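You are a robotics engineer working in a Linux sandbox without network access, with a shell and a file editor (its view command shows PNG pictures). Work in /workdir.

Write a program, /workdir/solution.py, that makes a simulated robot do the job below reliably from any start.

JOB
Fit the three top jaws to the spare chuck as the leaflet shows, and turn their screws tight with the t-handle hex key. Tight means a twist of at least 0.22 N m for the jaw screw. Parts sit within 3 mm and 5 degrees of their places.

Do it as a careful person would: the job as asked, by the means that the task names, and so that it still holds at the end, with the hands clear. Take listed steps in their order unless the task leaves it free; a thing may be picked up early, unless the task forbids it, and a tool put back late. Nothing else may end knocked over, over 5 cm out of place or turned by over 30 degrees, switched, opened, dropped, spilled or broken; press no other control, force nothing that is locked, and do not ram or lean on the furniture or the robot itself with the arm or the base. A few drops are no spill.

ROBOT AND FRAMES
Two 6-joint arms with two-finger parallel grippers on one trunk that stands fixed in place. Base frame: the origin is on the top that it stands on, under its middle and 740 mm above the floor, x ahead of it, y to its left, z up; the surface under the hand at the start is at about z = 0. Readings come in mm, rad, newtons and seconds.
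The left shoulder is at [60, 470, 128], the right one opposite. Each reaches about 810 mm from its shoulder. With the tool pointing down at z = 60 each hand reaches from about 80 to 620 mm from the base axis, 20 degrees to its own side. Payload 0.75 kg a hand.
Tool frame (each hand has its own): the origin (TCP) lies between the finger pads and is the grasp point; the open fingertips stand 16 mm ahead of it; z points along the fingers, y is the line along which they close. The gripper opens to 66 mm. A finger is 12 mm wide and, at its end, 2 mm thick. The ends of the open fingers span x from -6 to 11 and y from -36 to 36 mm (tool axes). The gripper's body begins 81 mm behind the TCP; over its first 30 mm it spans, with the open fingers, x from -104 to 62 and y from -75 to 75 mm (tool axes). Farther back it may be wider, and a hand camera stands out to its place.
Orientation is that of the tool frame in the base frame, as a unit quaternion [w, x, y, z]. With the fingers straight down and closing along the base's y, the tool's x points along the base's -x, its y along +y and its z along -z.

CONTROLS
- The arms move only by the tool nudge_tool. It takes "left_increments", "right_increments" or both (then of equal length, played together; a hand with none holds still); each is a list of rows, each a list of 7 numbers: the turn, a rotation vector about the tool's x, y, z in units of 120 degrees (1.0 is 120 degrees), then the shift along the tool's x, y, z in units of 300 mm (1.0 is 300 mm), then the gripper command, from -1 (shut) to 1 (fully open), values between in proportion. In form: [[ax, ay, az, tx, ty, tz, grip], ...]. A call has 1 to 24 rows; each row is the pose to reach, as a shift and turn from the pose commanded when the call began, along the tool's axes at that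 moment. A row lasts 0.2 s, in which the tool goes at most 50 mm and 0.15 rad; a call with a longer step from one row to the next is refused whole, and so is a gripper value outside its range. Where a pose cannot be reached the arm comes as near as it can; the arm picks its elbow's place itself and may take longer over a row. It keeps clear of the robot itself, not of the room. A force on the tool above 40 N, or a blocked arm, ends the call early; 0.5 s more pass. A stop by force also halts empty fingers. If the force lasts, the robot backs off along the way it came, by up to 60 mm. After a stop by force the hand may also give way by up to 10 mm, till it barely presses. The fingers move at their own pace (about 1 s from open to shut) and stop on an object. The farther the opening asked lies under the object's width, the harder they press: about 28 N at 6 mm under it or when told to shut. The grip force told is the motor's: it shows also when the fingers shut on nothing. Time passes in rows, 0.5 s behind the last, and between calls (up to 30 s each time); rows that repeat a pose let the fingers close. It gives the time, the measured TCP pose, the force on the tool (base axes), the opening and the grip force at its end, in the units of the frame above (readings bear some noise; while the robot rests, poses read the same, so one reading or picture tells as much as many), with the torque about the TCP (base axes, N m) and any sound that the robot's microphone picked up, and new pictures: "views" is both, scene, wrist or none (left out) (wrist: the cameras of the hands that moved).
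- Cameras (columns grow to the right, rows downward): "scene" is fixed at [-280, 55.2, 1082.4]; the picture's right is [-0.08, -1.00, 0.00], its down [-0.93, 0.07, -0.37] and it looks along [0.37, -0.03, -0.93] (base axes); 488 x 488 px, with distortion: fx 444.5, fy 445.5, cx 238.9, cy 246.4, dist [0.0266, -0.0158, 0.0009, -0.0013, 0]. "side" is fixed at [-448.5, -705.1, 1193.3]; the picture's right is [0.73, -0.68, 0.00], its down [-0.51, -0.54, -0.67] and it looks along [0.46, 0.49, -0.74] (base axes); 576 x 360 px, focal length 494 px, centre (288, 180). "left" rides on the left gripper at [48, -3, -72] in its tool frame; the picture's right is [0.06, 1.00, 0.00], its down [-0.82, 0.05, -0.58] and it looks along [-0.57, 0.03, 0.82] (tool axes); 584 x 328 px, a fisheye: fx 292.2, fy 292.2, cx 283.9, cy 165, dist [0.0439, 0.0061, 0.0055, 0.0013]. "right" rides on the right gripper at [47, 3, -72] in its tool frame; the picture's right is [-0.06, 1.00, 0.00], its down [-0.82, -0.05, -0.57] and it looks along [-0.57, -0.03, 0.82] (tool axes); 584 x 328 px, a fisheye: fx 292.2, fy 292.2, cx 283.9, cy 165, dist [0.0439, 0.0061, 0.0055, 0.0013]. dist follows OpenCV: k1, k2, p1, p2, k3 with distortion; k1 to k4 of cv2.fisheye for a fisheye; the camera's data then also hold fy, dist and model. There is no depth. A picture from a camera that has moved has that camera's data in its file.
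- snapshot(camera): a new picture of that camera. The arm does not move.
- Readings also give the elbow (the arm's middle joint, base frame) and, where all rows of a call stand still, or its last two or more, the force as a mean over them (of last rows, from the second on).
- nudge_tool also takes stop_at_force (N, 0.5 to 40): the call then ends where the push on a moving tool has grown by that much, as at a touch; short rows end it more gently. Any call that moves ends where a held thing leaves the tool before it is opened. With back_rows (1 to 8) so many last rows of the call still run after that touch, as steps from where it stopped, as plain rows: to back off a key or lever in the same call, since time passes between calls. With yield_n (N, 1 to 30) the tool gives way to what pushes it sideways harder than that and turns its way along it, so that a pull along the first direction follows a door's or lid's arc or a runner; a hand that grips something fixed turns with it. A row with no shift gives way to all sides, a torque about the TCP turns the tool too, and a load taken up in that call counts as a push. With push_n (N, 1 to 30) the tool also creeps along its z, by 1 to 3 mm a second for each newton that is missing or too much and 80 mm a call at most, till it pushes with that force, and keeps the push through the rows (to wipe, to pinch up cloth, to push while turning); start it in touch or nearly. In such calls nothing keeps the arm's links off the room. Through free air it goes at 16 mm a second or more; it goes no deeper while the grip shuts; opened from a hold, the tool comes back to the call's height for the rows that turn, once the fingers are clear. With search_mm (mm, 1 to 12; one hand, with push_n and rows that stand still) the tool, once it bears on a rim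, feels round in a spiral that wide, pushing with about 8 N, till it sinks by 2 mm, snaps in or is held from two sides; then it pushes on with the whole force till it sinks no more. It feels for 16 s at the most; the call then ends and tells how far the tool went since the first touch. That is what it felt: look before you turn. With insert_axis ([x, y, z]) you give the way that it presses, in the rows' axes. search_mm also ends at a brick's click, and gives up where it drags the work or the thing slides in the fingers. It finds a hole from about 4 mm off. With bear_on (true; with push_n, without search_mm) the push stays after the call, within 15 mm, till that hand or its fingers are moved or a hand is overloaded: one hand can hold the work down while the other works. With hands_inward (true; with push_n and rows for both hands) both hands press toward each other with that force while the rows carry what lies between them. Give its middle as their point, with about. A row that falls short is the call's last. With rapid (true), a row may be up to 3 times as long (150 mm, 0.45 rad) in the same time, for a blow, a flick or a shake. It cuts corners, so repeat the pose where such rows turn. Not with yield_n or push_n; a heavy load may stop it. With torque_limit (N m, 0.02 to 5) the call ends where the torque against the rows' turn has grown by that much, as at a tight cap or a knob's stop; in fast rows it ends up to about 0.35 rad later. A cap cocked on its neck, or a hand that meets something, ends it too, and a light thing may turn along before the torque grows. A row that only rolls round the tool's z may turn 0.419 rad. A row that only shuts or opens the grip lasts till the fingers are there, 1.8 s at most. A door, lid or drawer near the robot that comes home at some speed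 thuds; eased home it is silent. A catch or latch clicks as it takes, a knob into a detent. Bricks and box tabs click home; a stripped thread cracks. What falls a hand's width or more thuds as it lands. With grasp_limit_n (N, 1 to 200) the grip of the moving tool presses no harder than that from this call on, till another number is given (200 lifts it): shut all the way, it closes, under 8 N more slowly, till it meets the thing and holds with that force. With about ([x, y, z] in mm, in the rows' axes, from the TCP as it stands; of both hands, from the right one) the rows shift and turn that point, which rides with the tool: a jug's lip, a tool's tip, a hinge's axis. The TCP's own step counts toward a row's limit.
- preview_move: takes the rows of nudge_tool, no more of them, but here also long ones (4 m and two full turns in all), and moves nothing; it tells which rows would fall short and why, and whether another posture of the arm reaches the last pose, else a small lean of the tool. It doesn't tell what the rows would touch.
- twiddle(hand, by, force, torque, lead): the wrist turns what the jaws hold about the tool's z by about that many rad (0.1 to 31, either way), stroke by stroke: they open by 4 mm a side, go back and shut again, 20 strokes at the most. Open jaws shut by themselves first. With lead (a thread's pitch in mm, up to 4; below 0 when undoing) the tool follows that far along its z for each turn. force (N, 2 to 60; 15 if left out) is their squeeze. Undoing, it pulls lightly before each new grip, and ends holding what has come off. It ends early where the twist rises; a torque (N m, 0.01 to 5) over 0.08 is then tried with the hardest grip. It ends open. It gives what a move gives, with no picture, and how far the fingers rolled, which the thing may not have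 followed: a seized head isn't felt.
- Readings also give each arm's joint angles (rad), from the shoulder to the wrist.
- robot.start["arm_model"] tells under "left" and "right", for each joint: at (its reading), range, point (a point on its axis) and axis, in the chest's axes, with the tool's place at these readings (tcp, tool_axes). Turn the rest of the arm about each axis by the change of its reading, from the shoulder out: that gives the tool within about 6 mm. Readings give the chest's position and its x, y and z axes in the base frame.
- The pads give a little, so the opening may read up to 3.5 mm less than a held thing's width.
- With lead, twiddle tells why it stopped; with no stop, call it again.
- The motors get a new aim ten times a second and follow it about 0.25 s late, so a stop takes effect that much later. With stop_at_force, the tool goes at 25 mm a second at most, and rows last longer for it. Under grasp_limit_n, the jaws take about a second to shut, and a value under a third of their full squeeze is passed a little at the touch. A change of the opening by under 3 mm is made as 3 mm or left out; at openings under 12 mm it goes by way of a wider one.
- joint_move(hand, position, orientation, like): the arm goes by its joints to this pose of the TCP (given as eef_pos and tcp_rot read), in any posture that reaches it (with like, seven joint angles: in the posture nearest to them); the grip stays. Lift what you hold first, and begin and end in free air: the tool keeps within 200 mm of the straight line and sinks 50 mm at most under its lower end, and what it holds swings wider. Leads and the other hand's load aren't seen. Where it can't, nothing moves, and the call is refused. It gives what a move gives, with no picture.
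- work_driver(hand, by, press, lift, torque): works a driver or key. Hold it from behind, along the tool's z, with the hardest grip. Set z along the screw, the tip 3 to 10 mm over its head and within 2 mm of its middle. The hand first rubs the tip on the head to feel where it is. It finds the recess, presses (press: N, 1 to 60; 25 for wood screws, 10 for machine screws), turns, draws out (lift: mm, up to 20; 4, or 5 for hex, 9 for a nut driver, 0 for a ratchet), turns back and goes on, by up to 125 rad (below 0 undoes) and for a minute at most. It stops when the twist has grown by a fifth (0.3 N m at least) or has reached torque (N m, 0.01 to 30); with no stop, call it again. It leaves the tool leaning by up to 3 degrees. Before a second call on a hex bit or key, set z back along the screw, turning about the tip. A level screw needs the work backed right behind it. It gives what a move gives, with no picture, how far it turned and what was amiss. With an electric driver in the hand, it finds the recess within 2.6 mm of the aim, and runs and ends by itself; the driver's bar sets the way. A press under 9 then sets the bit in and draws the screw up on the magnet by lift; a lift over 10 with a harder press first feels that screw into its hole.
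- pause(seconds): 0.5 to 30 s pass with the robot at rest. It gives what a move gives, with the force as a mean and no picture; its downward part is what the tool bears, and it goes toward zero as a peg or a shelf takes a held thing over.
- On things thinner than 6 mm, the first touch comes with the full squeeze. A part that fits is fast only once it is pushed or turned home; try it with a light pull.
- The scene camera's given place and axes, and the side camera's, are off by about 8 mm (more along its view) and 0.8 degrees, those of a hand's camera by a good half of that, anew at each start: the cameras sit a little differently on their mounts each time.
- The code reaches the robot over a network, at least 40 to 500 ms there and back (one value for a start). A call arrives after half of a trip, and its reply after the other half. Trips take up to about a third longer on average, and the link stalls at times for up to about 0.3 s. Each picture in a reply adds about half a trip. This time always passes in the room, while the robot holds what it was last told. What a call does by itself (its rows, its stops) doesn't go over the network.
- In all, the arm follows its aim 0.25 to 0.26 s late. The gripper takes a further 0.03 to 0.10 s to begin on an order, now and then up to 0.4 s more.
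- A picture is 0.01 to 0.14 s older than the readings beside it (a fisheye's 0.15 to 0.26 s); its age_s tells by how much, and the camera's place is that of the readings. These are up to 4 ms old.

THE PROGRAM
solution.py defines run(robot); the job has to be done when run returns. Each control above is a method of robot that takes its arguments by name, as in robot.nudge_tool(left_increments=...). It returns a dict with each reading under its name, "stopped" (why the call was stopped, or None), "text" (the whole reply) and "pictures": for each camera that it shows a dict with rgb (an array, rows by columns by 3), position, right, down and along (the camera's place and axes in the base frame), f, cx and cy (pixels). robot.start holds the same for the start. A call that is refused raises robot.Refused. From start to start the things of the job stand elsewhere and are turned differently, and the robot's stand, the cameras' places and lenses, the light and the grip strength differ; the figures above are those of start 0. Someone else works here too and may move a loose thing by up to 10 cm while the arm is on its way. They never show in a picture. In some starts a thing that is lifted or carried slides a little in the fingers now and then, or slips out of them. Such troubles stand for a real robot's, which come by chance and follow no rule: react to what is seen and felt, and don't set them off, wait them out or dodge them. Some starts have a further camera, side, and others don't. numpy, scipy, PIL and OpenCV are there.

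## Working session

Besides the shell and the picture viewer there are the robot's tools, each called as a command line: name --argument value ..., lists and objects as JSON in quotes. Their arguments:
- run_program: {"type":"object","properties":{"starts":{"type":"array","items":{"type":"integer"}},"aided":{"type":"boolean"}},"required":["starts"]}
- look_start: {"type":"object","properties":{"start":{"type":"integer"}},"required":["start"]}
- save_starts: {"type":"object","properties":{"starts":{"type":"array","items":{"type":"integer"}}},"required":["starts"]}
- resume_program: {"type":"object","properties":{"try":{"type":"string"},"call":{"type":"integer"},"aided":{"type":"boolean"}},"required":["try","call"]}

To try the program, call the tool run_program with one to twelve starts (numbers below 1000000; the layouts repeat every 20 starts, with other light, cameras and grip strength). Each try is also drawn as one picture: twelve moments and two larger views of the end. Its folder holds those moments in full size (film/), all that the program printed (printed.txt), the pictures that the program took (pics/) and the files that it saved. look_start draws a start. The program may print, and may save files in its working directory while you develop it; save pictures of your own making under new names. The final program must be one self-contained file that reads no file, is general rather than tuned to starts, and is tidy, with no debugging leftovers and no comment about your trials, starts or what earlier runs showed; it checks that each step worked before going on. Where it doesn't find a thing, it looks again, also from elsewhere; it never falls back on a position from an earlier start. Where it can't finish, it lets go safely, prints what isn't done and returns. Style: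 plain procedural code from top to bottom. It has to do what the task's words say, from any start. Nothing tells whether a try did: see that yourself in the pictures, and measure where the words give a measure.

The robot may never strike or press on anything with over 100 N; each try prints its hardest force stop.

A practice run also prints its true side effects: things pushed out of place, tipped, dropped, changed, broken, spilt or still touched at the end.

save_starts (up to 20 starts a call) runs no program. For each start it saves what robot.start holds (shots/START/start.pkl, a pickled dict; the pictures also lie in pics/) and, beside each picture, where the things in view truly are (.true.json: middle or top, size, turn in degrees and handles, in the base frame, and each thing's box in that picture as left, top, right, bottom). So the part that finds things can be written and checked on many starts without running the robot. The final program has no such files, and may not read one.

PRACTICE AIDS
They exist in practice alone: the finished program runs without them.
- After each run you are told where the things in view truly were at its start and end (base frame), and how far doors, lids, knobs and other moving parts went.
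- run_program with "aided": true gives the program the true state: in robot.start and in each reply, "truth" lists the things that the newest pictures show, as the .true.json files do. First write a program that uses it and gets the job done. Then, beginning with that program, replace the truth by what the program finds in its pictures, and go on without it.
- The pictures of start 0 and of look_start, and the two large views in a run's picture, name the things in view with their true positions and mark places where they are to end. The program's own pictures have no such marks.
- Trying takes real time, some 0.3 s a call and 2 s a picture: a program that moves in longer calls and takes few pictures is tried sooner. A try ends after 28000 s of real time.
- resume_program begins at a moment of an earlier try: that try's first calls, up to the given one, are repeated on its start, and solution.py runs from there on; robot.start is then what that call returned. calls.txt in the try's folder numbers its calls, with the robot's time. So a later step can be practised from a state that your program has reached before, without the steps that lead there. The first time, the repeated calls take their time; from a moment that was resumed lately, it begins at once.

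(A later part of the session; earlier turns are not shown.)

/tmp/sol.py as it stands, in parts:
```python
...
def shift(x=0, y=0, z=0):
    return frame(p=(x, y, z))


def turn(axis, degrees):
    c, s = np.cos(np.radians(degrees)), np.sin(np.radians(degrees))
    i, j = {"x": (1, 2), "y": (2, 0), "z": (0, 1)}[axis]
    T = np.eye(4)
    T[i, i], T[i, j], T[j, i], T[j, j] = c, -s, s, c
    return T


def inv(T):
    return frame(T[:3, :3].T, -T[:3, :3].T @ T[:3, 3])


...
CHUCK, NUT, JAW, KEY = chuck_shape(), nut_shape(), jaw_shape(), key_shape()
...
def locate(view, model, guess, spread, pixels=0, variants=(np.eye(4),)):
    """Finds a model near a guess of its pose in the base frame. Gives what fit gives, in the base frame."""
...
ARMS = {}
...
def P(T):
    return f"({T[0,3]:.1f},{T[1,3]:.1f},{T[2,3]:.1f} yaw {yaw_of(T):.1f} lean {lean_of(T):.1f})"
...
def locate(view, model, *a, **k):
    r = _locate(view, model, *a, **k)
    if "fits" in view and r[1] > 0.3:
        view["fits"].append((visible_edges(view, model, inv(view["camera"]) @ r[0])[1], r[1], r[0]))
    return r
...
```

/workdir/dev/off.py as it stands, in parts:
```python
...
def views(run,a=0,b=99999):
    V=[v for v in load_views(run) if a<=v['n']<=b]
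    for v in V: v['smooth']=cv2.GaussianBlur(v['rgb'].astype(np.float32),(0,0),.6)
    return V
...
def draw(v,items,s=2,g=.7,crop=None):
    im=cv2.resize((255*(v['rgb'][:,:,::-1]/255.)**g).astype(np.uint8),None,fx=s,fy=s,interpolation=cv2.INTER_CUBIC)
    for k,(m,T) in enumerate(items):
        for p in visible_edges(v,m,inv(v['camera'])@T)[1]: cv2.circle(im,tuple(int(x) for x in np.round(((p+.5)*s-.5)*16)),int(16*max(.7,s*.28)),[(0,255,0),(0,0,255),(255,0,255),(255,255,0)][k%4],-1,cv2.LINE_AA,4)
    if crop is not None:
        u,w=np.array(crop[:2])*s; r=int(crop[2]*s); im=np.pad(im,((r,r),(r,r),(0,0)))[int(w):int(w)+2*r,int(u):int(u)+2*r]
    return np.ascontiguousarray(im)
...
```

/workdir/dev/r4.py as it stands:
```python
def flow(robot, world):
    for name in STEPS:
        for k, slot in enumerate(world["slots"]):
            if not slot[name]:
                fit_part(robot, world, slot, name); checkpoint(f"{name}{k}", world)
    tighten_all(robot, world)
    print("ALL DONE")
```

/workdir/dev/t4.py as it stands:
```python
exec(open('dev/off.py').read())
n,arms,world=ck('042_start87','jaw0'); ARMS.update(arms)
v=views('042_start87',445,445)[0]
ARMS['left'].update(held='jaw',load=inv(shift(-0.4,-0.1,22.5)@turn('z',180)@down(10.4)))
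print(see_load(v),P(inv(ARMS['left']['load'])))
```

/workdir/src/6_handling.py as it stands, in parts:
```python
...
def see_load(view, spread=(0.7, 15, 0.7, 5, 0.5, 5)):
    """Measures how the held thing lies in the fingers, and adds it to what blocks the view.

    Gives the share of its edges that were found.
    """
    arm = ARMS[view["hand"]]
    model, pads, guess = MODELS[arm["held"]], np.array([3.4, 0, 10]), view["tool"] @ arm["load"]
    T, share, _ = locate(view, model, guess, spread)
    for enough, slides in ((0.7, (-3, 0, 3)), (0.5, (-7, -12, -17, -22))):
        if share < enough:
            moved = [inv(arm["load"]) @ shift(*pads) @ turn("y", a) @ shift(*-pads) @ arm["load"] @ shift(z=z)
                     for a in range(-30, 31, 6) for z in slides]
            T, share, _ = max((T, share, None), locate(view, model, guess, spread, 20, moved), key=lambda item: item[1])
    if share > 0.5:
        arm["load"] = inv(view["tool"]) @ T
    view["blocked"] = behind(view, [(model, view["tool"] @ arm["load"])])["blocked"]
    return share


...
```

```bash
cd /workdir; cat >> dev/t4.py <<'E'
v=views('042_start87',445,445)[0]; L=ARMS['left']['load']; R=[]
for z in range(-10,-30,-3):
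  for a in range(-18,19,6):
    G=v['tool']@shift(3.4,0,10)@turn('y',a)@shift(-3.4,0,-10)@L@shift(z=z)
    T,s,_=locate(v,JAW,G,(0.7,15,0.7,5,0.5,5),12); R.append((s,z,a,T))
R.sort(key=lambda r:-r[0])
for s,z,a,T in R[:5]: print(round(s,2),z,a,P(inv(inv(v['tool'])@T)))
cv2.imwrite('v/a.png',draw(v,[(JAW,R[0][3])],s=3,crop=(290,100,110)))
E
python3 dev/t4.py
```

```text
0.4277176856994629 (-0.4,-0.1,22.5 yaw 180.0 lean 169.6)
0.84 -28 12 (1.0,-0.1,52.4 yaw 179.9 lean 169.6)
0.84 -25 0 (1.1,-0.1,52.3 yaw 180.0 lean 169.7)
0.84 -22 12 (1.1,-0.1,52.0 yaw 179.9 lean 169.7)
0.84 -22 6 (1.1,-0.1,52.0 yaw 180.0 lean 169.7)
0.84 -25 6 (1.1,-0.1,52.2 yaw 179.9 lean 169.7)
```

View /workdir/v/a.png

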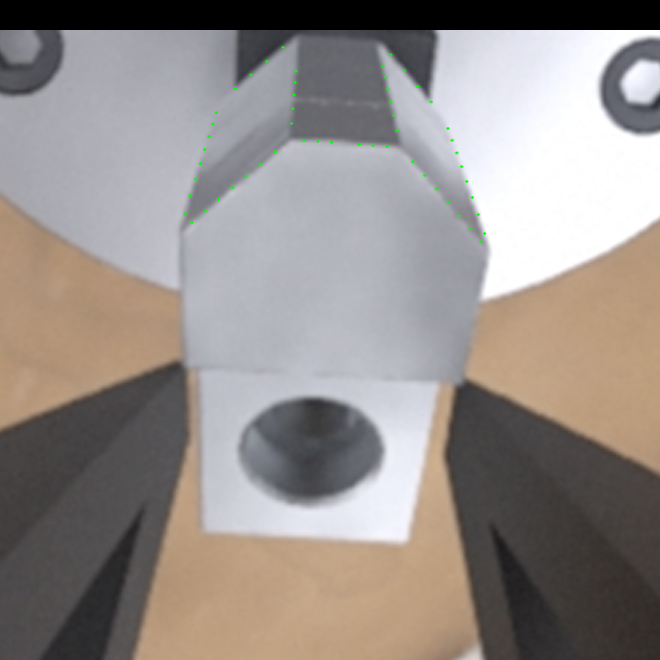

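```bash
cd /workdir; cat > dev/slides.py <<'E'
import re,sys
for d in sys.argv[1:]:
    L=open(d+'/dev.txt').read().split('\n'); out={'jaw':[],'screw':[],'corner':[]}; z=None; slips=[]
    for l in L:
        m=re.search(r"\] pick \[\(([\d.]+), '\(([-\d.]+),([-\d.]+),([-\d.]+)",l)
        if m: z=[float(x) for x in m.groups()[1:]]
        for k,pat in (('jaw',r'jaw at .*\(([-\d.]+),([-\d.]+),([-\d.]+) yaw [^(]*$'),('screw',r'\] screw \(([-\d.]+),([-\d.]+),([-\d.]+)'),('corner',r'\] corner \[.*?\] \(([-\d.]+),([-\d.]+),([-\d.]+)')):
            m=re.search(pat,l)
            if m and z: out[k].append(round(float(m.group(3))-z[2],1)); z=None
        m=re.search(r'\[(\d+) .*SLIPPED \(.*,(.*?) yaw',l)
        if m: slips.append((int(m.group(1)),float(m.group(2))))
    print(d[5:],out['corner'],out['jaw'],out['screw'],slips or '')
E
python3 dev/slides.py runs/036_* runs/039_* runs/042_*
```

```text
036_start14 [0.7, 0.4, 0.2] [-0.3, 4.4, -0.2] [0.0, 0.1, 0.1] [(238, 98.5), (373, 89.4)]
036_start49 [0.4, 0.1, 0.8] [-0.2, -0.2, 3.4] [0.2, 0.8, 0.2] 
036_start53 [0.2, 0.1] [] [] [(220, 88.9)]
036_start55 [1.4, 0.7, 0.7, 0.0, 0.1] [] [] 
036_start56 [-0.3, 0.0, -0.9] [-0.1, 0.0, 0.0] [0.1, 0.5, -0.4] 
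036_start62 [0.3, 0.3, 0.3, 0.1, 0.0] [] [] [(477, 137.2), (687, 85.6)]
036_start64 [0.5, 1.5, 0.3] [0.0, 5.1, -0.1] [0.3, 0.6, 0.0] [(242, 39.0)]
036_start67 [0.5, -0.2, 0.5] [0.0, -0.1, 0.0] [0.7, 0.2, 0.0] 
036_start68 [1.1, 1.0, 0.3] [-0.2, -0.3, 0.0] [0.4, 1.1, -0.2] [(104, 136.4), (308, 174.2)]
036_start72 [0.2, 0.3, 0.0] [-0.2, 4.9, 0.1] [2.7, 1.3, 0.0] 
036_start77 [0.0, 0.6, 0.9] [0.1, -0.1, -0.1] [1.2, 0.5, -0.2] 
036_start79 [0.0, 0.0, 0.3] [-0.2, -0.1, 0.1] [0.1, 0.3, -0.1] 
039_start53 [0.0, 0.3, 1.2, -1.7] [-0.1, -0.1, -0.1] [0.7, 1.2, 0.2] [(299, 116.4)]
039_start55 [-0.2, 1.5, 0.4] [0.1, 0.0, -0.2] [0.2, 0.8, -0.2] 
039_start80 [-0.4, -0.3, -0.1] [-0.1, -0.1, -0.1] [0.3, 1.1, 0.0] 
039_start81 [-0.5, 0.0, 0.1] [1.1, 0.0, -0.3] [0.6, 1.1, -0.4] [(363, 89.3)]
039_start82 [-0.2, 0.6, 0.2] [-0.1, -0.2, -0.1] [0.0, 0.1, 0.2] 
039_start83 [0.2, 0.5, 0.4] [-0.2, -0.2, 0.2] [0.6, 1.1, 0.0] 
039_start84 [-0.3, -0.5, 0.1] [0.0, 0.0, -0.2] [0.2, 0.7, 0.0] 
039_start85 [-0.1, -0.5, 0.1] [0.0, 0.0, 0.0] [0.7, -0.3, -0.1] [(211, 90.5)]
039_start86 [0.3, 0.7, 0.2] [-0.2, -0.1, -0.1] [0.3, 0.4, -0.1] 
039_start87 [0.3, -0.1, 1.2, 0.8, 1.4] [3.3, 0.1, 0.0] [0.1, 0.8, -0.5] 
039_start88 [0.9, 0.8, 0.2] [3.7, -0.1, -0.1] [0.5, 1.3, -0.2] 
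039_start89 [0.3, 2.0, 1.4] [-0.3, -0.5, -0.2] [1.5, 1.1, 0.3] [(466, 162.4)]
042_start87 [1.0, 1.1, 0.0] [3.4, 4.7, 3.9] [0.3, 0.5, -0.2] 
```

```bash
cd /workdir; sed -i 's/(0.5, (-7, -12, -17, -22))/(0.5, range(-31, -3, 4))/' src/6_handling.py; python3 dev/t4.py | head -1; ./build.sh dev/r4.py
```

```text
0.4282437860965729 (-0.4,-0.1,22.5 yaw 180.0 lean 169.6)
```

run_program --starts '[86,90,91,92,93,94,95,96,97,98,99,102]'

```text
start 86: the program ran to its end; ended at 1981 s after 1394 calls; force stops 0; side effects: none; picture: runs/043_start86/film.png
truly, at the start (base frame, mm): t-nut middle [101.0, 152.0, 9.0], turned -14.0 degrees; top jaw middle [221.0, 207.0, 20.0], turned 5.0 degrees; t-nut middle [6.0, 123.0, 9.0], turned 33.0 degrees; top jaw middle [104.0, 213.0, 20.0], turned -3.0 degrees; t-nut middle [31.0, 288.0, 9.0], turned 29.0 degrees; top jaw middle [150.0, 297.0, 20.0], turned 31.0 degrees; jaw screw middle [50.0, -195.0, 21.0], turned -90.0 degrees; jaw screw middle [50.0, -240.0, 21.0], turned -90.0 degrees; jaw screw middle [50.0, -285.0, 21.0], turned -90.0 degrees; leaflet middle [393.0, -113.0, 133.0], turned -91.0 degrees; t-handle hex key middle [180.0, -250.0, 57.0], turned -90.0 degrees
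truly, at the end (base frame, mm): t-nut middle [194.0, 60.0, 72.0], turned -121.0 degrees; top jaw middle [106.0, 0.0, 98.0], turned 180.0 degrees; t-nut middle [194.0, -60.0, 72.0], turned 119.0 degrees; top jaw middle [187.0, 47.0, 98.0], turned 60.0 degrees; t-nut middle [90.0, 0.0, 72.0], turned 178.0 degrees; top jaw middle [187.0, -47.0, 98.0], turned -61.0 degrees; jaw screw middle [194.0, -60.0, 91.0], turned -19.0 degrees; jaw screw middle [194.0, 60.0, 91.0], turned -15.0 degrees; jaw screw middle [90.0, 0.0, 91.0], turned -13.0 degrees; t-handle hex key middle [180.0, -250.0, 57.0], turned -90.0 degrees; leaflet middle [393.0, -113.0, 133.0], turned -91.0 degrees
All three jaws are fitted and tight, and the key is back in its holder.
calls 1394 time 1981 cpu 81

start 90: the program ran to its end; ended at 1911 s after 1388 calls; force stops 0; side effects: none; picture: runs/043_start90/film.png
truly, at the start (base frame, mm): t-nut middle [112.0, 117.0, 9.0], turned -39.0 degrees; top jaw middle [155.0, 189.0, 20.0], turned 21.0 degrees; t-nut middle [27.0, 243.0, 9.0], turned 2.0 degrees; top jaw middle [286.0, 254.0, 20.0], turned 3.0 degrees; t-nut middle [72.0, 297.0, 9.0], turned 6.0 degrees; top jaw middle [215.0, 322.0, 20.0], turned 32.0 degrees; jaw screw middle [50.0, -195.0, 21.0], turned -90.0 degrees; jaw screw middle [50.0, -240.0, 21.0], turned -90.0 degrees; jaw screw middle [50.0, -285.0, 21.0], turned -90.0 degrees; leaflet middle [412.0, -117.0, 133.0], turned -78.0 degrees; t-handle hex key middle [180.0, -250.0, 57.0], turned -90.0 degrees
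truly, at the end (base frame, mm): t-nut middle [195.0, 60.0, 72.0], turned 59.0 degrees; top jaw middle [187.0, 47.0, 98.0], turned 59.0 degrees; t-nut middle [91.0, 0.0, 72.0], turned 179.0 degrees; top jaw middle [106.0, -1.0, 98.0], turned 179.0 degrees; t-nut middle [195.0, -60.0, 72.0], turned -61.0 degrees; top jaw middle [187.0, -46.0, 98.0], turned -61.0 degrees; jaw screw middle [195.0, 60.0, 91.0], turned 22.0 degrees; jaw screw middle [91.0, 0.0, 91.0], turned -12.0 degrees; jaw screw middle [195.0, -60.0, 91.0], turned -21.0 degrees; t-handle hex key middle [178.0, -249.0, 57.0], turned -90.0 degrees; leaflet middle [412.0, -117.0, 133.0], turned -78.0 degrees
All three jaws are fitted and tight, and the key is back in its holder.
calls 1388 time 1910 cpu 73

start 91: the program ran to its end; ended at 2132 s after 1855 calls; force stops 0; side effects: none; picture: runs/043_start91/film.png
truly, at the start (base frame, mm): t-nut middle [32.0, 86.0, 9.0], turned 23.0 degrees; top jaw middle [239.0, 88.0, 20.0], turned 7.0 degrees; t-nut middle [135.0, 244.0, 9.0], turned -15.0 degrees; top jaw middle [176.0, 154.0, 20.0], turned 26.0 degrees; t-nut middle [-5.0, 285.0, 9.0], turned -33.0 degrees; top jaw middle [139.0, 325.0, 20.0], turned -29.0 degrees; jaw screw middle [50.0, -245.0, 21.0], turned -90.0 degrees; jaw screw middle [50.0, -290.0, 21.0], turned -90.0 degrees; jaw screw middle [50.0, -335.0, 21.0], turned -90.0 degrees; leaflet middle [451.0, 41.0, 133.0], turned -102.0 degrees; t-handle hex key middle [180.0, -300.0, 57.0], turned -90.0 degrees
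truly, at the end (base frame, mm): t-nut middle [194.0, 10.0, 72.0], turned -120.0 degrees; top jaw middle [187.0, -96.0, 98.0], turned -61.0 degrees; t-nut middle [195.0, -109.0, 72.0], turned -60.0 degrees; top jaw middle [107.0, -51.0, 98.0], turned 180.0 degrees; t-nut middle [91.0, -50.0, 72.0], turned 0.0 degrees; top jaw middle [186.0, -4.0, 98.0], turned 60.0 degrees; jaw screw middle [91.0, -50.0, 95.0], turned -30.0 degrees; jaw screw middle [195.0, -109.0, 95.0], turned -46.0 degrees; jaw screw middle [194.0, 10.0, 95.0], turned 166.0 degrees; t-handle hex key middle [180.0, -300.0, 57.0], turned -90.0 degrees; leaflet middle [451.0, 41.0, 133.0], turned -102.0 degrees
Stopped: a screw could not be fitted.
T-nuts not in their slots: 0
jaws not set: 0
screws not put in: 1
screws not tight: 3
calls 1855 time 2132 cpu 171

start 92: the program ran to its end; ended at 1766 s after 1299 calls; force stops 0; side effects: none; picture: runs/043_start92/film.png
truly, at the start (base frame, mm): t-nut middle [14.0, 138.0, 9.0], turned 16.0 degrees; top jaw middle [260.0, 124.0, 20.0], turned 4.0 degrees; t-nut middle [140.0, 209.0, 9.0], turned -13.0 degrees; top jaw middle [133.0, 147.0, 20.0], turned 5.0 degrees; t-nut middle [97.0, 344.0, 9.0], turned -1.0 degrees; top jaw middle [224.0, 278.0, 20.0], turned -44.0 degrees; jaw screw middle [50.0, -195.0, 21.0], turned -90.0 degrees; jaw screw middle [50.0, -240.0, 21.0], turned -90.0 degrees; jaw screw middle [50.0, -285.0, 21.0], turned -90.0 degrees; leaflet middle [463.0, 102.0, 133.0], turned -79.0 degrees; t-handle hex key middle [180.0, -250.0, 57.0], turned -90.0 degrees
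truly, at the end (base frame, mm): t-nut middle [90.0, 0.0, 72.0], turned 179.0 degrees; top jaw middle [187.0, 47.0, 98.0], turned 60.0 degrees; t-nut middle [195.0, -60.0, 72.0], turned -62.0 degrees; top jaw middle [187.0, -46.0, 98.0], turned -60.0 degrees; t-nut middle [195.0, 61.0, 72.0], turned 58.0 degrees; top jaw middle [106.0, 0.0, 98.0], turned 180.0 degrees; jaw screw middle [195.0, 61.0, 91.0], turned -18.0 degrees; jaw screw middle [90.0, 0.0, 91.0], turned 14.0 degrees; jaw screw middle [195.0, -60.0, 91.0], turned -25.0 degrees; t-handle hex key middle [180.0, -249.0, 57.0], turned -90.0 degrees; leaflet middle [463.0, 102.0, 133.0], turned -79.0 degrees
All three jaws are fitted and tight, and the key is back in its holder.
calls 1299 time 1766 cpu 79

start 93: the program ran to its end; ended at 1835 s after 1357 calls; force stops 0; side effects: none; picture: runs/043_start93/film.png
truly, at the start (base frame, mm): t-nut middle [11.0, 183.0, 9.0], turned -21.0 degrees; top jaw middle [221.0, 127.0, 20.0], turned 9.0 degrees; t-nut middle [34.0, 263.0, 9.0], turned 20.0 degrees; top jaw middle [141.0, 221.0, 20.0], turned -35.0 degrees; t-nut middle [73.0, 338.0, 9.0], turned -9.0 degrees; top jaw middle [152.0, 335.0, 20.0], turned -34.0 degrees; jaw screw middle [50.0, -195.0, 21.0], turned -90.0 degrees; jaw screw middle [50.0, -240.0, 21.0], turned -90.0 degrees; jaw screw middle [50.0, -285.0, 21.0], turned -90.0 degrees; t-handle hex key middle [180.0, -250.0, 57.0], turned -90.0 degrees; leaflet middle [447.0, -61.0, 133.0], turned -91.0 degrees
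truly, at the end (base frame, mm): t-nut middle [91.0, 0.0, 72.0], turned 178.0 degrees; top jaw middle [187.0, 47.0, 98.0], turned 59.0 degrees; t-nut middle [195.0, -60.0, 72.0], turned -62.0 degrees; top jaw middle [107.0, 0.0, 98.0], turned 180.0 degrees; t-nut middle [195.0, 60.0, 72.0], turned 58.0 degrees; top jaw middle [187.0, -46.0, 98.0], turned -60.0 degrees; jaw screw middle [194.0, -60.0, 91.0], turned -18.0 degrees; jaw screw middle [91.0, 0.0, 91.0], turned -15.0 degrees; jaw screw middle [195.0, 60.0, 91.0], turned 23.0 degrees; t-handle hex key middle [180.0, -251.0, 57.0], turned -90.0 degrees; leaflet middle [447.0, -61.0, 133.0], turned -91.0 degrees
All three jaws are fitted and tight, and the key is back in its holder.
calls 1357 time 1835 cpu 83

start 94: the program ran to its end; ended at 1728 s after 1197 calls; force stops 0; side effects: none; picture: runs/043_start94/film.png
truly, at the start (base frame, mm): t-nut middle [0.0, 116.0, 9.0], turned 17.0 degrees; top jaw middle [296.0, 223.0, 20.0], turned -19.0 degrees; t-nut middle [-4.0, 181.0, 9.0], turned -18.0 degrees; top jaw middle [271.0, 322.0, 20.0], turned -27.0 degrees; t-nut middle [10.0, 258.0, 9.0], turned 8.0 degrees; top jaw middle [130.0, 335.0, 20.0], turned 8.0 degrees; jaw screw middle [50.0, -145.0, 21.0], turned -90.0 degrees; jaw screw middle [50.0, -190.0, 21.0], turned -90.0 degrees; jaw screw middle [50.0, -235.0, 21.0], turned -90.0 degrees; t-handle hex key middle [180.0, -200.0, 57.0], turned -90.0 degrees; leaflet middle [387.0, -59.0, 133.0], turned -106.0 degrees
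truly, at the end (base frame, mm): t-nut middle [195.0, 110.0, 72.0], turned -121.0 degrees; top jaw middle [187.0, 4.0, 98.0], turned -60.0 degrees; t-nut middle [195.0, -10.0, 72.0], turned -62.0 degrees; top jaw middle [107.0, 50.0, 98.0], turned 179.0 degrees; t-nut middle [91.0, 50.0, 72.0], turned -1.0 degrees; top jaw middle [186.0, 97.0, 98.0], turned 59.0 degrees; jaw screw middle [195.0, -10.0, 91.0], turned 0.0 degrees; jaw screw middle [195.0, 110.0, 91.0], turned -10.0 degrees; jaw screw middle [91.0, 50.0, 91.0], turned -6.0 degrees; t-handle hex key middle [180.0, -198.0, 57.0], turned -90.0 degrees; leaflet middle [387.0, -59.0, 133.0], turned -106.0 degrees
All three jaws are fitted and tight, and the key is back in its holder.
calls 1197 time 1728 cpu 73

start 95: the program ran to its end; ended at 2057 s after 1326 calls; force stops 0; side effects: none; picture: runs/043_start95/film.png
truly, at the start (base frame, mm): t-nut middle [5.0, 179.0, 9.0], turned -26.0 degrees; top jaw middle [126.0, 142.0, 20.0], turned -1.0 degrees; t-nut middle [57.0, 140.0, 9.0], turned 2.0 degrees; top jaw middle [212.0, 164.0, 20.0], turned 8.0 degrees; t-nut middle [31.0, 259.0, 9.0], turned 40.0 degrees; top jaw middle [196.0, 265.0, 20.0], turned -39.0 degrees; jaw screw middle [50.0, -195.0, 21.0], turned -90.0 degrees; jaw screw middle [50.0, -240.0, 21.0], turned -90.0 degrees; jaw screw middle [50.0, -285.0, 21.0], turned -90.0 degrees; leaflet middle [425.0, 104.0, 133.0], turned -75.0 degrees; t-handle hex key middle [180.0, -250.0, 57.0], turned -90.0 degrees
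truly, at the end (base frame, mm): t-nut middle [90.0, 0.0, 72.0], turned 178.0 degrees; top jaw middle [187.0, -47.0, 98.0], turned -61.0 degrees; t-nut middle [195.0, 59.0, 72.0], turned 60.0 degrees; top jaw middle [187.0, 46.0, 98.0], turned 59.0 degrees; t-nut middle [195.0, -60.0, 72.0], turned -61.0 degrees; top jaw middle [106.0, 0.0, 98.0], turned 179.0 degrees; jaw screw middle [195.0, -60.0, 91.0], turned -18.0 degrees; jaw screw middle [90.0, 0.0, 91.0], turned -17.0 degrees; jaw screw middle [195.0, 59.0, 91.0], turned 28.0 degrees; t-handle hex key middle [180.0, -249.0, 57.0], turned -90.0 degrees; leaflet middle [425.0, 104.0, 133.0], turned -75.0 degrees
All three jaws are fitted and tight, and the key is back in its holder.
calls 1326 time 2057 cpu 70

start 96: the program ran to its end; ended at 1890 s after 1260 calls; force stops 0; side effects: none; picture: runs/043_start96/film.png
truly, at the start (base frame, mm): t-nut middle [47.0, 206.0, 9.0], turned -8.0 degrees; top jaw middle [113.0, 139.0, 20.0], turned -25.0 degrees; t-nut middle [36.0, 263.0, 9.0], turned 29.0 degrees; top jaw middle [157.0, 223.0, 20.0], turned 19.0 degrees; t-nut middle [138.0, 327.0, 9.0], turned -5.0 degrees; top jaw middle [208.0, 336.0, 20.0], turned 27.0 degrees; jaw screw middle [50.0, -195.0, 21.0], turned -90.0 degrees; jaw screw middle [50.0, -240.0, 21.0], turned -90.0 degrees; jaw screw middle [50.0, -285.0, 21.0], turned -90.0 degrees; t-handle hex key middle [180.0, -250.0, 57.0], turned -90.0 degrees
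truly, at the end (base frame, mm): t-nut middle [91.0, 0.0, 72.0], turned 178.0 degrees; top jaw middle [187.0, 47.0, 98.0], turned 59.0 degrees; top jaw middle [187.0, -46.0, 98.0], turned -60.0 degrees; t-nut middle [195.0, 60.0, 72.0], turned -122.0 degrees; top jaw middle [106.0, 0.0, 98.0], turned 179.0 degrees; jaw screw middle [195.0, -60.0, 91.0], turned -22.0 degrees; jaw screw middle [195.0, 60.0, 91.0], turned -24.0 degrees; jaw screw middle [91.0, 0.0, 91.0], turned -20.0 degrees; t-handle hex key middle [181.0, -249.0, 57.0], turned -90.0 degrees; leaflet middle [424.0, -30.0, 133.0], turned -103.0 degrees
All three jaws are fitted and tight, and the key is back in its holder.
calls 1260 time 1890 cpu 69

start 97: the program ran to its end; ended at 1712 s after 1177 calls; force stops 0; side effects: none; picture: runs/043_start97/film.png
truly, at the start (base frame, mm): t-nut middle [140.0, 154.0, 9.0], turned -33.0 degrees; top jaw middle [257.0, 171.0, 20.0], turned 5.0 degrees; t-nut middle [62.0, 185.0, 9.0], turned 28.0 degrees; top jaw middle [259.0, 245.0, 20.0], turned -30.0 degrees; t-nut middle [118.0, 355.0, 9.0], turned 30.0 degrees; top jaw middle [175.0, 238.0, 20.0], turned -3.0 degrees; jaw screw middle [50.0, -195.0, 21.0], turned -90.0 degrees; jaw screw middle [50.0, -240.0, 21.0], turned -90.0 degrees; jaw screw middle [50.0, -285.0, 21.0], turned -90.0 degrees; leaflet middle [420.0, -114.0, 133.0], turned -77.0 degrees; t-handle hex key middle [180.0, -250.0, 57.0], turned -90.0 degrees
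truly, at the end (base frame, mm): t-nut middle [195.0, -60.0, 72.0], turned -61.0 degrees; top jaw middle [186.0, 47.0, 98.0], turned 59.0 degrees; t-nut middle [91.0, 0.0, 72.0], turned 179.0 degrees; top jaw middle [187.0, -47.0, 98.0], turned -60.0 degrees; t-nut middle [195.0, 60.0, 72.0], turned -122.0 degrees; top jaw middle [106.0, -1.0, 98.0], turned 179.0 degrees; jaw screw middle [195.0, 60.0, 91.0], turned -10.0 degrees; jaw screw middle [91.0, 0.0, 91.0], turned 17.0 degrees; jaw screw middle [195.0, -60.0, 91.0], turned -19.0 degrees; t-handle hex key middle [182.0, -251.0, 57.0], turned -90.0 degrees; leaflet middle [420.0, -114.0, 133.0], turned -77.0 degrees
All three jaws are fitted and tight, and the key is back in its holder.
calls 1177 time 1712 cpu 66

start 98: the program ran to its end; ended at 1631 s after 1090 calls; force stops 0; side effects: none; picture: runs/043_start98/film.png
truly, at the start (base frame, mm): t-nut middle [87.0, 150.0, 9.0], turned 23.0 degrees; top jaw middle [271.0, 133.0, 20.0], turned 0.0 degrees; t-nut middle [153.0, 207.0, 9.0], turned 15.0 degrees; top jaw middle [262.0, 249.0, 20.0], turned -9.0 degrees; t-nut middle [164.0, 349.0, 9.0], turned -3.0 degrees; top jaw middle [239.0, 334.0, 20.0], turned -20.0 degrees; jaw screw middle [50.0, -195.0, 21.0], turned -90.0 degrees; jaw screw middle [50.0, -240.0, 21.0], turned -90.0 degrees; jaw screw middle [50.0, -285.0, 21.0], turned -90.0 degrees; leaflet middle [477.0, -33.0, 133.0], turned -94.0 degrees; t-handle hex key middle [180.0, -250.0, 57.0], turned -90.0 degrees
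truly, at the end (base frame, mm): t-nut middle [195.0, -60.0, 72.0], turned -62.0 degrees; top jaw middle [187.0, 47.0, 98.0], turned 60.0 degrees; t-nut middle [91.0, 0.0, 72.0], turned 179.0 degrees; top jaw middle [187.0, -47.0, 98.0], turned -60.0 degrees; t-nut middle [195.0, 60.0, 72.0], turned -120.0 degrees; top jaw middle [107.0, 0.0, 98.0], turned 180.0 degrees; jaw screw middle [195.0, 60.0, 91.0], turned -19.0 degrees; jaw screw middle [91.0, 0.0, 91.0], turned 6.0 degrees; jaw screw middle [195.0, -60.0, 91.0], turned 7.0 degrees; t-handle hex key middle [181.0, -249.0, 57.0], turned -90.0 degrees; leaflet middle [477.0, -33.0, 133.0], turned -94.0 degrees
All three jaws are fitted and tight, and the key is back in its holder.
calls 1090 time 1630 cpu 58

start 99: the program ran to its end; ended at 1939 s after 1189 calls; force stops 0; side effects: none; picture: runs/043_start99/film.png
truly, at the start (base frame, mm): t-nut middle [101.0, 220.0, 9.0], turned 13.0 degrees; top jaw middle [127.0, 158.0, 20.0], turned -7.0 degrees; t-nut middle [16.0, 191.0, 9.0], turned -16.0 degrees; top jaw middle [303.0, 116.0, 20.0], turned 11.0 degrees; t-nut middle [3.0, 286.0, 9.0], turned 19.0 degrees; top jaw middle [146.0, 291.0, 20.0], turned -21.0 degrees; jaw screw middle [50.0, -195.0, 21.0], turned -90.0 degrees; jaw screw middle [50.0, -240.0, 21.0], turned -90.0 degrees; jaw screw middle [50.0, -285.0, 21.0], turned -90.0 degrees; t-handle hex key middle [180.0, -250.0, 57.0], turned -90.0 degrees
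truly, at the end (base frame, mm): t-nut middle [195.0, 60.0, 72.0], turned 58.0 degrees; top jaw middle [187.0, -46.0, 98.0], turned -61.0 degrees; t-nut middle [195.0, -60.0, 73.0], turned -62.0 degrees; top jaw middle [187.0, 47.0, 98.0], turned 60.0 degrees; t-nut middle [91.0, 0.0, 72.0], turned 179.0 degrees; top jaw middle [106.0, 0.0, 98.0], turned 179.0 degrees; jaw screw middle [195.0, -60.0, 91.0], turned -100.0 degrees; jaw screw middle [91.0, 0.0, 91.0], turned -22.0 degrees; jaw screw middle [195.0, 60.0, 91.0], turned 33.0 degrees; t-handle hex key middle [180.0, -252.0, 57.0], turned -90.0 degrees; leaflet middle [480.0, -27.0, 133.0], turned -86.0 degrees
All three jaws are fitted and tight, and the key is back in its holder.
calls 1189 time 1939 cpu 67

start 102: the program ran to its end; ended at 1887 s after 1323 calls; force stops 0; side effects: none; picture: runs/043_start102/film.png
truly, at the start (base frame, mm): t-nut middle [-1.0, 161.0, 9.0], turned -19.0 degrees; top jaw middle [284.0, 209.0, 20.0], turned 35.0 degrees; t-nut middle [60.0, 316.0, 9.0], turned 5.0 degrees; top jaw middle [217.0, 333.0, 20.0], turned 31.0 degrees; t-nut middle [56.0, 275.0, 9.0], turned 28.0 degrees; top jaw middle [207.0, 467.0, 20.0], turned 1.0 degrees; jaw screw middle [50.0, -95.0, 21.0], turned -90.0 degrees; jaw screw middle [50.0, -140.0, 21.0], turned -90.0 degrees; jaw screw middle [50.0, -185.0, 21.0], turned -90.0 degrees; t-handle hex key middle [180.0, -150.0, 57.0], turned -90.0 degrees
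truly, at the end (base frame, mm): t-nut middle [91.0, 100.0, 72.0], turned 178.0 degrees; top jaw middle [187.0, 54.0, 98.0], turned -61.0 degrees; t-nut middle [195.0, 159.0, 72.0], turned 60.0 degrees; top jaw middle [107.0, 100.0, 98.0], turned 180.0 degrees; t-nut middle [195.0, 40.0, 72.0], turned -62.0 degrees; top jaw middle [187.0, 147.0, 98.0], turned 59.0 degrees; jaw screw middle [195.0, 159.0, 91.0], turned -18.0 degrees; jaw screw middle [91.0, 100.0, 91.0], turned -10.0 degrees; jaw screw middle [195.0, 40.0, 91.0], turned -27.0 degrees; t-handle hex key middle [180.0, -151.0, 57.0], turned -90.0 degrees; leaflet middle [465.0, 13.0, 133.0], turned -100.0 degrees
All three jaws are fitted and tight, and the key is back in its holder.
calls 1323 time 1887 cpu 74
```

```bash
cd /workdir; sed -n '/checkpoint screw1/,$p' runs/043_start91/dev.txt | cut -c1-170 | head -40; grep -h "stands" runs/043_*/dev.txt runs/039_*/dev.txt runs/036_*/dev.txt | awk '{print $4}' | sort | tr '\n' ' '; echo; python3 dev/keystat.py runs/043_*; grep -c reseated runs/043_*/dev.txt | tr '\n' ' '
```

```text
[523 626s] checkpoint screw1
[534 628s] choose_grip ('(43.5,-337.4,5.9 yaw -120.0 lean 0.0)', 20, -120, 15.6)
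[546 644s]   close (0.1,0.0,0.4 yaw -0.0 lean 0.0)
[551 650s]   slid [-0.7 -0.1  0.3] 2
[551 650s] pick [(15.0, '(-7.2,-0.2,36.4 yaw -0.1 lean 158.0)')]
[552 650s] heading 135
[558 659s] jawed 0.79 (150.6,-51.2,79.1 yaw 59.9 lean 0.9)
[558 659s] screw (-7.4,-0.2,36.3 yaw -0.1 lean 156.5) (-0.5,-1.4,44.9 yaw -0.0 lean 1.3)
[562 662s] jawed 0.77 (150.9,-51.5,79.0 yaw 59.9 lean 1.1)
[562 662s] screw (-7.5,-0.1,35.9 yaw -0.1 lean 155.2) (-0.4,0.1,31.4 yaw 0.1 lean 1.3)
[566 669s] lower (-0.3,0.4,14.9 yaw 0.0 lean 0.1) (-0.3,-1.0,-1.2 yaw -0.0 lean 0.2)
[570 673s] jawed 0.78 (150.4,-51.3,79.1 yaw 60.1 lean 0.8)
[570 673s] stands 0.87 (-0.1,-0.5,16.8 yaw -0.0 lean 0.7)
[638 761s]    fallen? screw 0.62 (120.7,-46.0,100.7 yaw 130.6 lean 180.0)
[658 787s] survey {'screw': [], 'key': [(174, -303, 6, 0)]}
[668 789s] choose_grip None
[689 815s]    fallen? screw 0.6 (121.8,-72.6,75.0 yaw 21.1 lean 81.0)
[760 902s] survey {'screw': [], 'key': [(174, -303, 6, 0)]}
[770 904s] choose_grip None
[791 930s]    fallen? screw 0.56 (121.1,-73.4,75.5 yaw 16.8 lean 81.0)
[842 993s]    fallen? screw 0.6 (120.8,-46.0,100.7 yaw -119.0 lean 180.0)
[862 1019s] survey {'screw': [], 'key': [(174, -303, 6, 0)]}
[872 1021s] choose_grip None
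[893 1047s]    fallen? screw 0.64 (121.4,-73.2,75.1 yaw 21.9 lean 81.0)
[893 1047s] survey {'screw': [(121, -73, 75, 81)], 'key': [(174, -303, 6, 0)]}
[903 1050s] choose_grip None
[903 1050s] choose_grip None
[975 1141s]    fallen? screw 0.58 (120.4,-45.6,100.7 yaw 40.4 lean 180.0)
[995 1167s] survey {'screw': [], 'key': [(174, -303, 6, 0)]}
[1005 1169s] choose_grip None
[1026 1196s]    fallen? screw 0.57 (121.2,-73.2,75.1 yaw 19.5 lean 81.0)
[1097 1284s] survey {'screw': [], 'key': [(174, -303, 6, 0)]}
[1107 1286s] choose_grip None
[1128 1313s]    fallen? screw 0.58 (121.6,-74.1,75.5 yaw 18.9 lean 81.0)
[1199 1400s] survey {'screw': [], 'key': [(174, -303, 6, 0)]}
[1209 1402s] choose_grip None
[1230 1428s]    fallen? screw 0.65 (122.1,-72.9,74.7 yaw 25.0 lean 81.0)
[1230 1428s] survey {'screw': [(122, -73, 75, 81)], 'key': [(174, -303, 6, 0)]}
[1240 1430s] choose_grip None
[1240 1430s] choose_grip None
0.64 0.64 0.67 0.68 0.7 0.7 0.7 0.71 0.71 0.71 0.72 0.72 0.72 0.73 0.73 0.73 0.73 0.75 0.75 0.75 0.75 0.75 0.75 0.75 0.76 0.76 0.76 0.76 0.76 0.76 0.76 0.76 0.76 0.77 0.77 0.77 0.77 0.77 0.77 0.77 0.78 0.78 0.78 0.78 0.78 0.78 0.78 0.78 0.79 0.79 0.79 0.79 0.79 0.79 0.8 0.8 0.8 0.8 0.8 0.8 0.81 0.81 0.81 0.81 0.81 0.81 0.81 0.81 0.81 0.82 0.82 0.82 0.82 0.82 0.82 0.82 0.82 0.82 0.82 0.82 0.82 0.82 0.83 0.84 0.84 0.84 0.84 0.84 0.84 0.84 0.84 0.85 0.85 0.85 0.85 0.86 0.87 0.87 0.88 
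043_start102 [10, 7, 4, 2]  x -1.7..3.6 z 51.2..57.8
043_start86 [5, 5, 6, 1]  x -1.9..0.8 z 52.5..60.1
043_start90 [7, 8, 6, 1]  x -3.8..1.3 z 42.4..55.4
043_start92 [6, 4, 6, 4]  x -1.5..0.6 z 51.9..55.6
043_start93 [10, 6, 6, 1]  x -2.3..1.9 z 50.8..56.1
043_start94 [4, 5, 4, 1]  x -0.6..0.8 z 52.2..55.7
043_start95 [6, 4, 7, 2]  x -1.8..0.4 z 51.4..56.0
043_start96 [6, 7, 6, 1]  x -1.5..0.7 z 51.9..57.7
043_start97 [5, 5, 4, 1]  x -1.1..1.3 z 43.7..54.7
043_start98 [4, 4, 4, 1]  x -2.6..0.4 z 51.7..55.9
043_start99 [8, 4, 5, 3]  x -8.1..1.3 z 52.7..57.6
0 0.7 84 0.86
0.7 1.2 80 0.75
1.2 1.7 27 0.56
1.7 2.2 6 0.17
2.2 2.8 4 0.25
2.8 3.5 1 0.0
3.5 9 0 
drift mean [ 0.04  0.11 -3.42] sd [0.74 0.96 1.18]
quarter of drop Counter({0: 96, 9: 57, 1: 30, 2: 14, 3: 5})
runs/043_start102/dev.txt:1 runs/043_start86/dev.txt:0 runs/043_start90/dev.txt:1 runs/043_start91/dev.txt:0 runs/043_start92/dev.txt:0 runs/043_start93/dev.txt:0 runs/043_start94/dev.txt:0 runs/043_start95/dev.txt:0 runs/043_start96/dev.txt:0 runs/043_start97/dev.txt:0 runs/043_start98/dev.txt:0 runs/043_start99/dev.txt:0 
```

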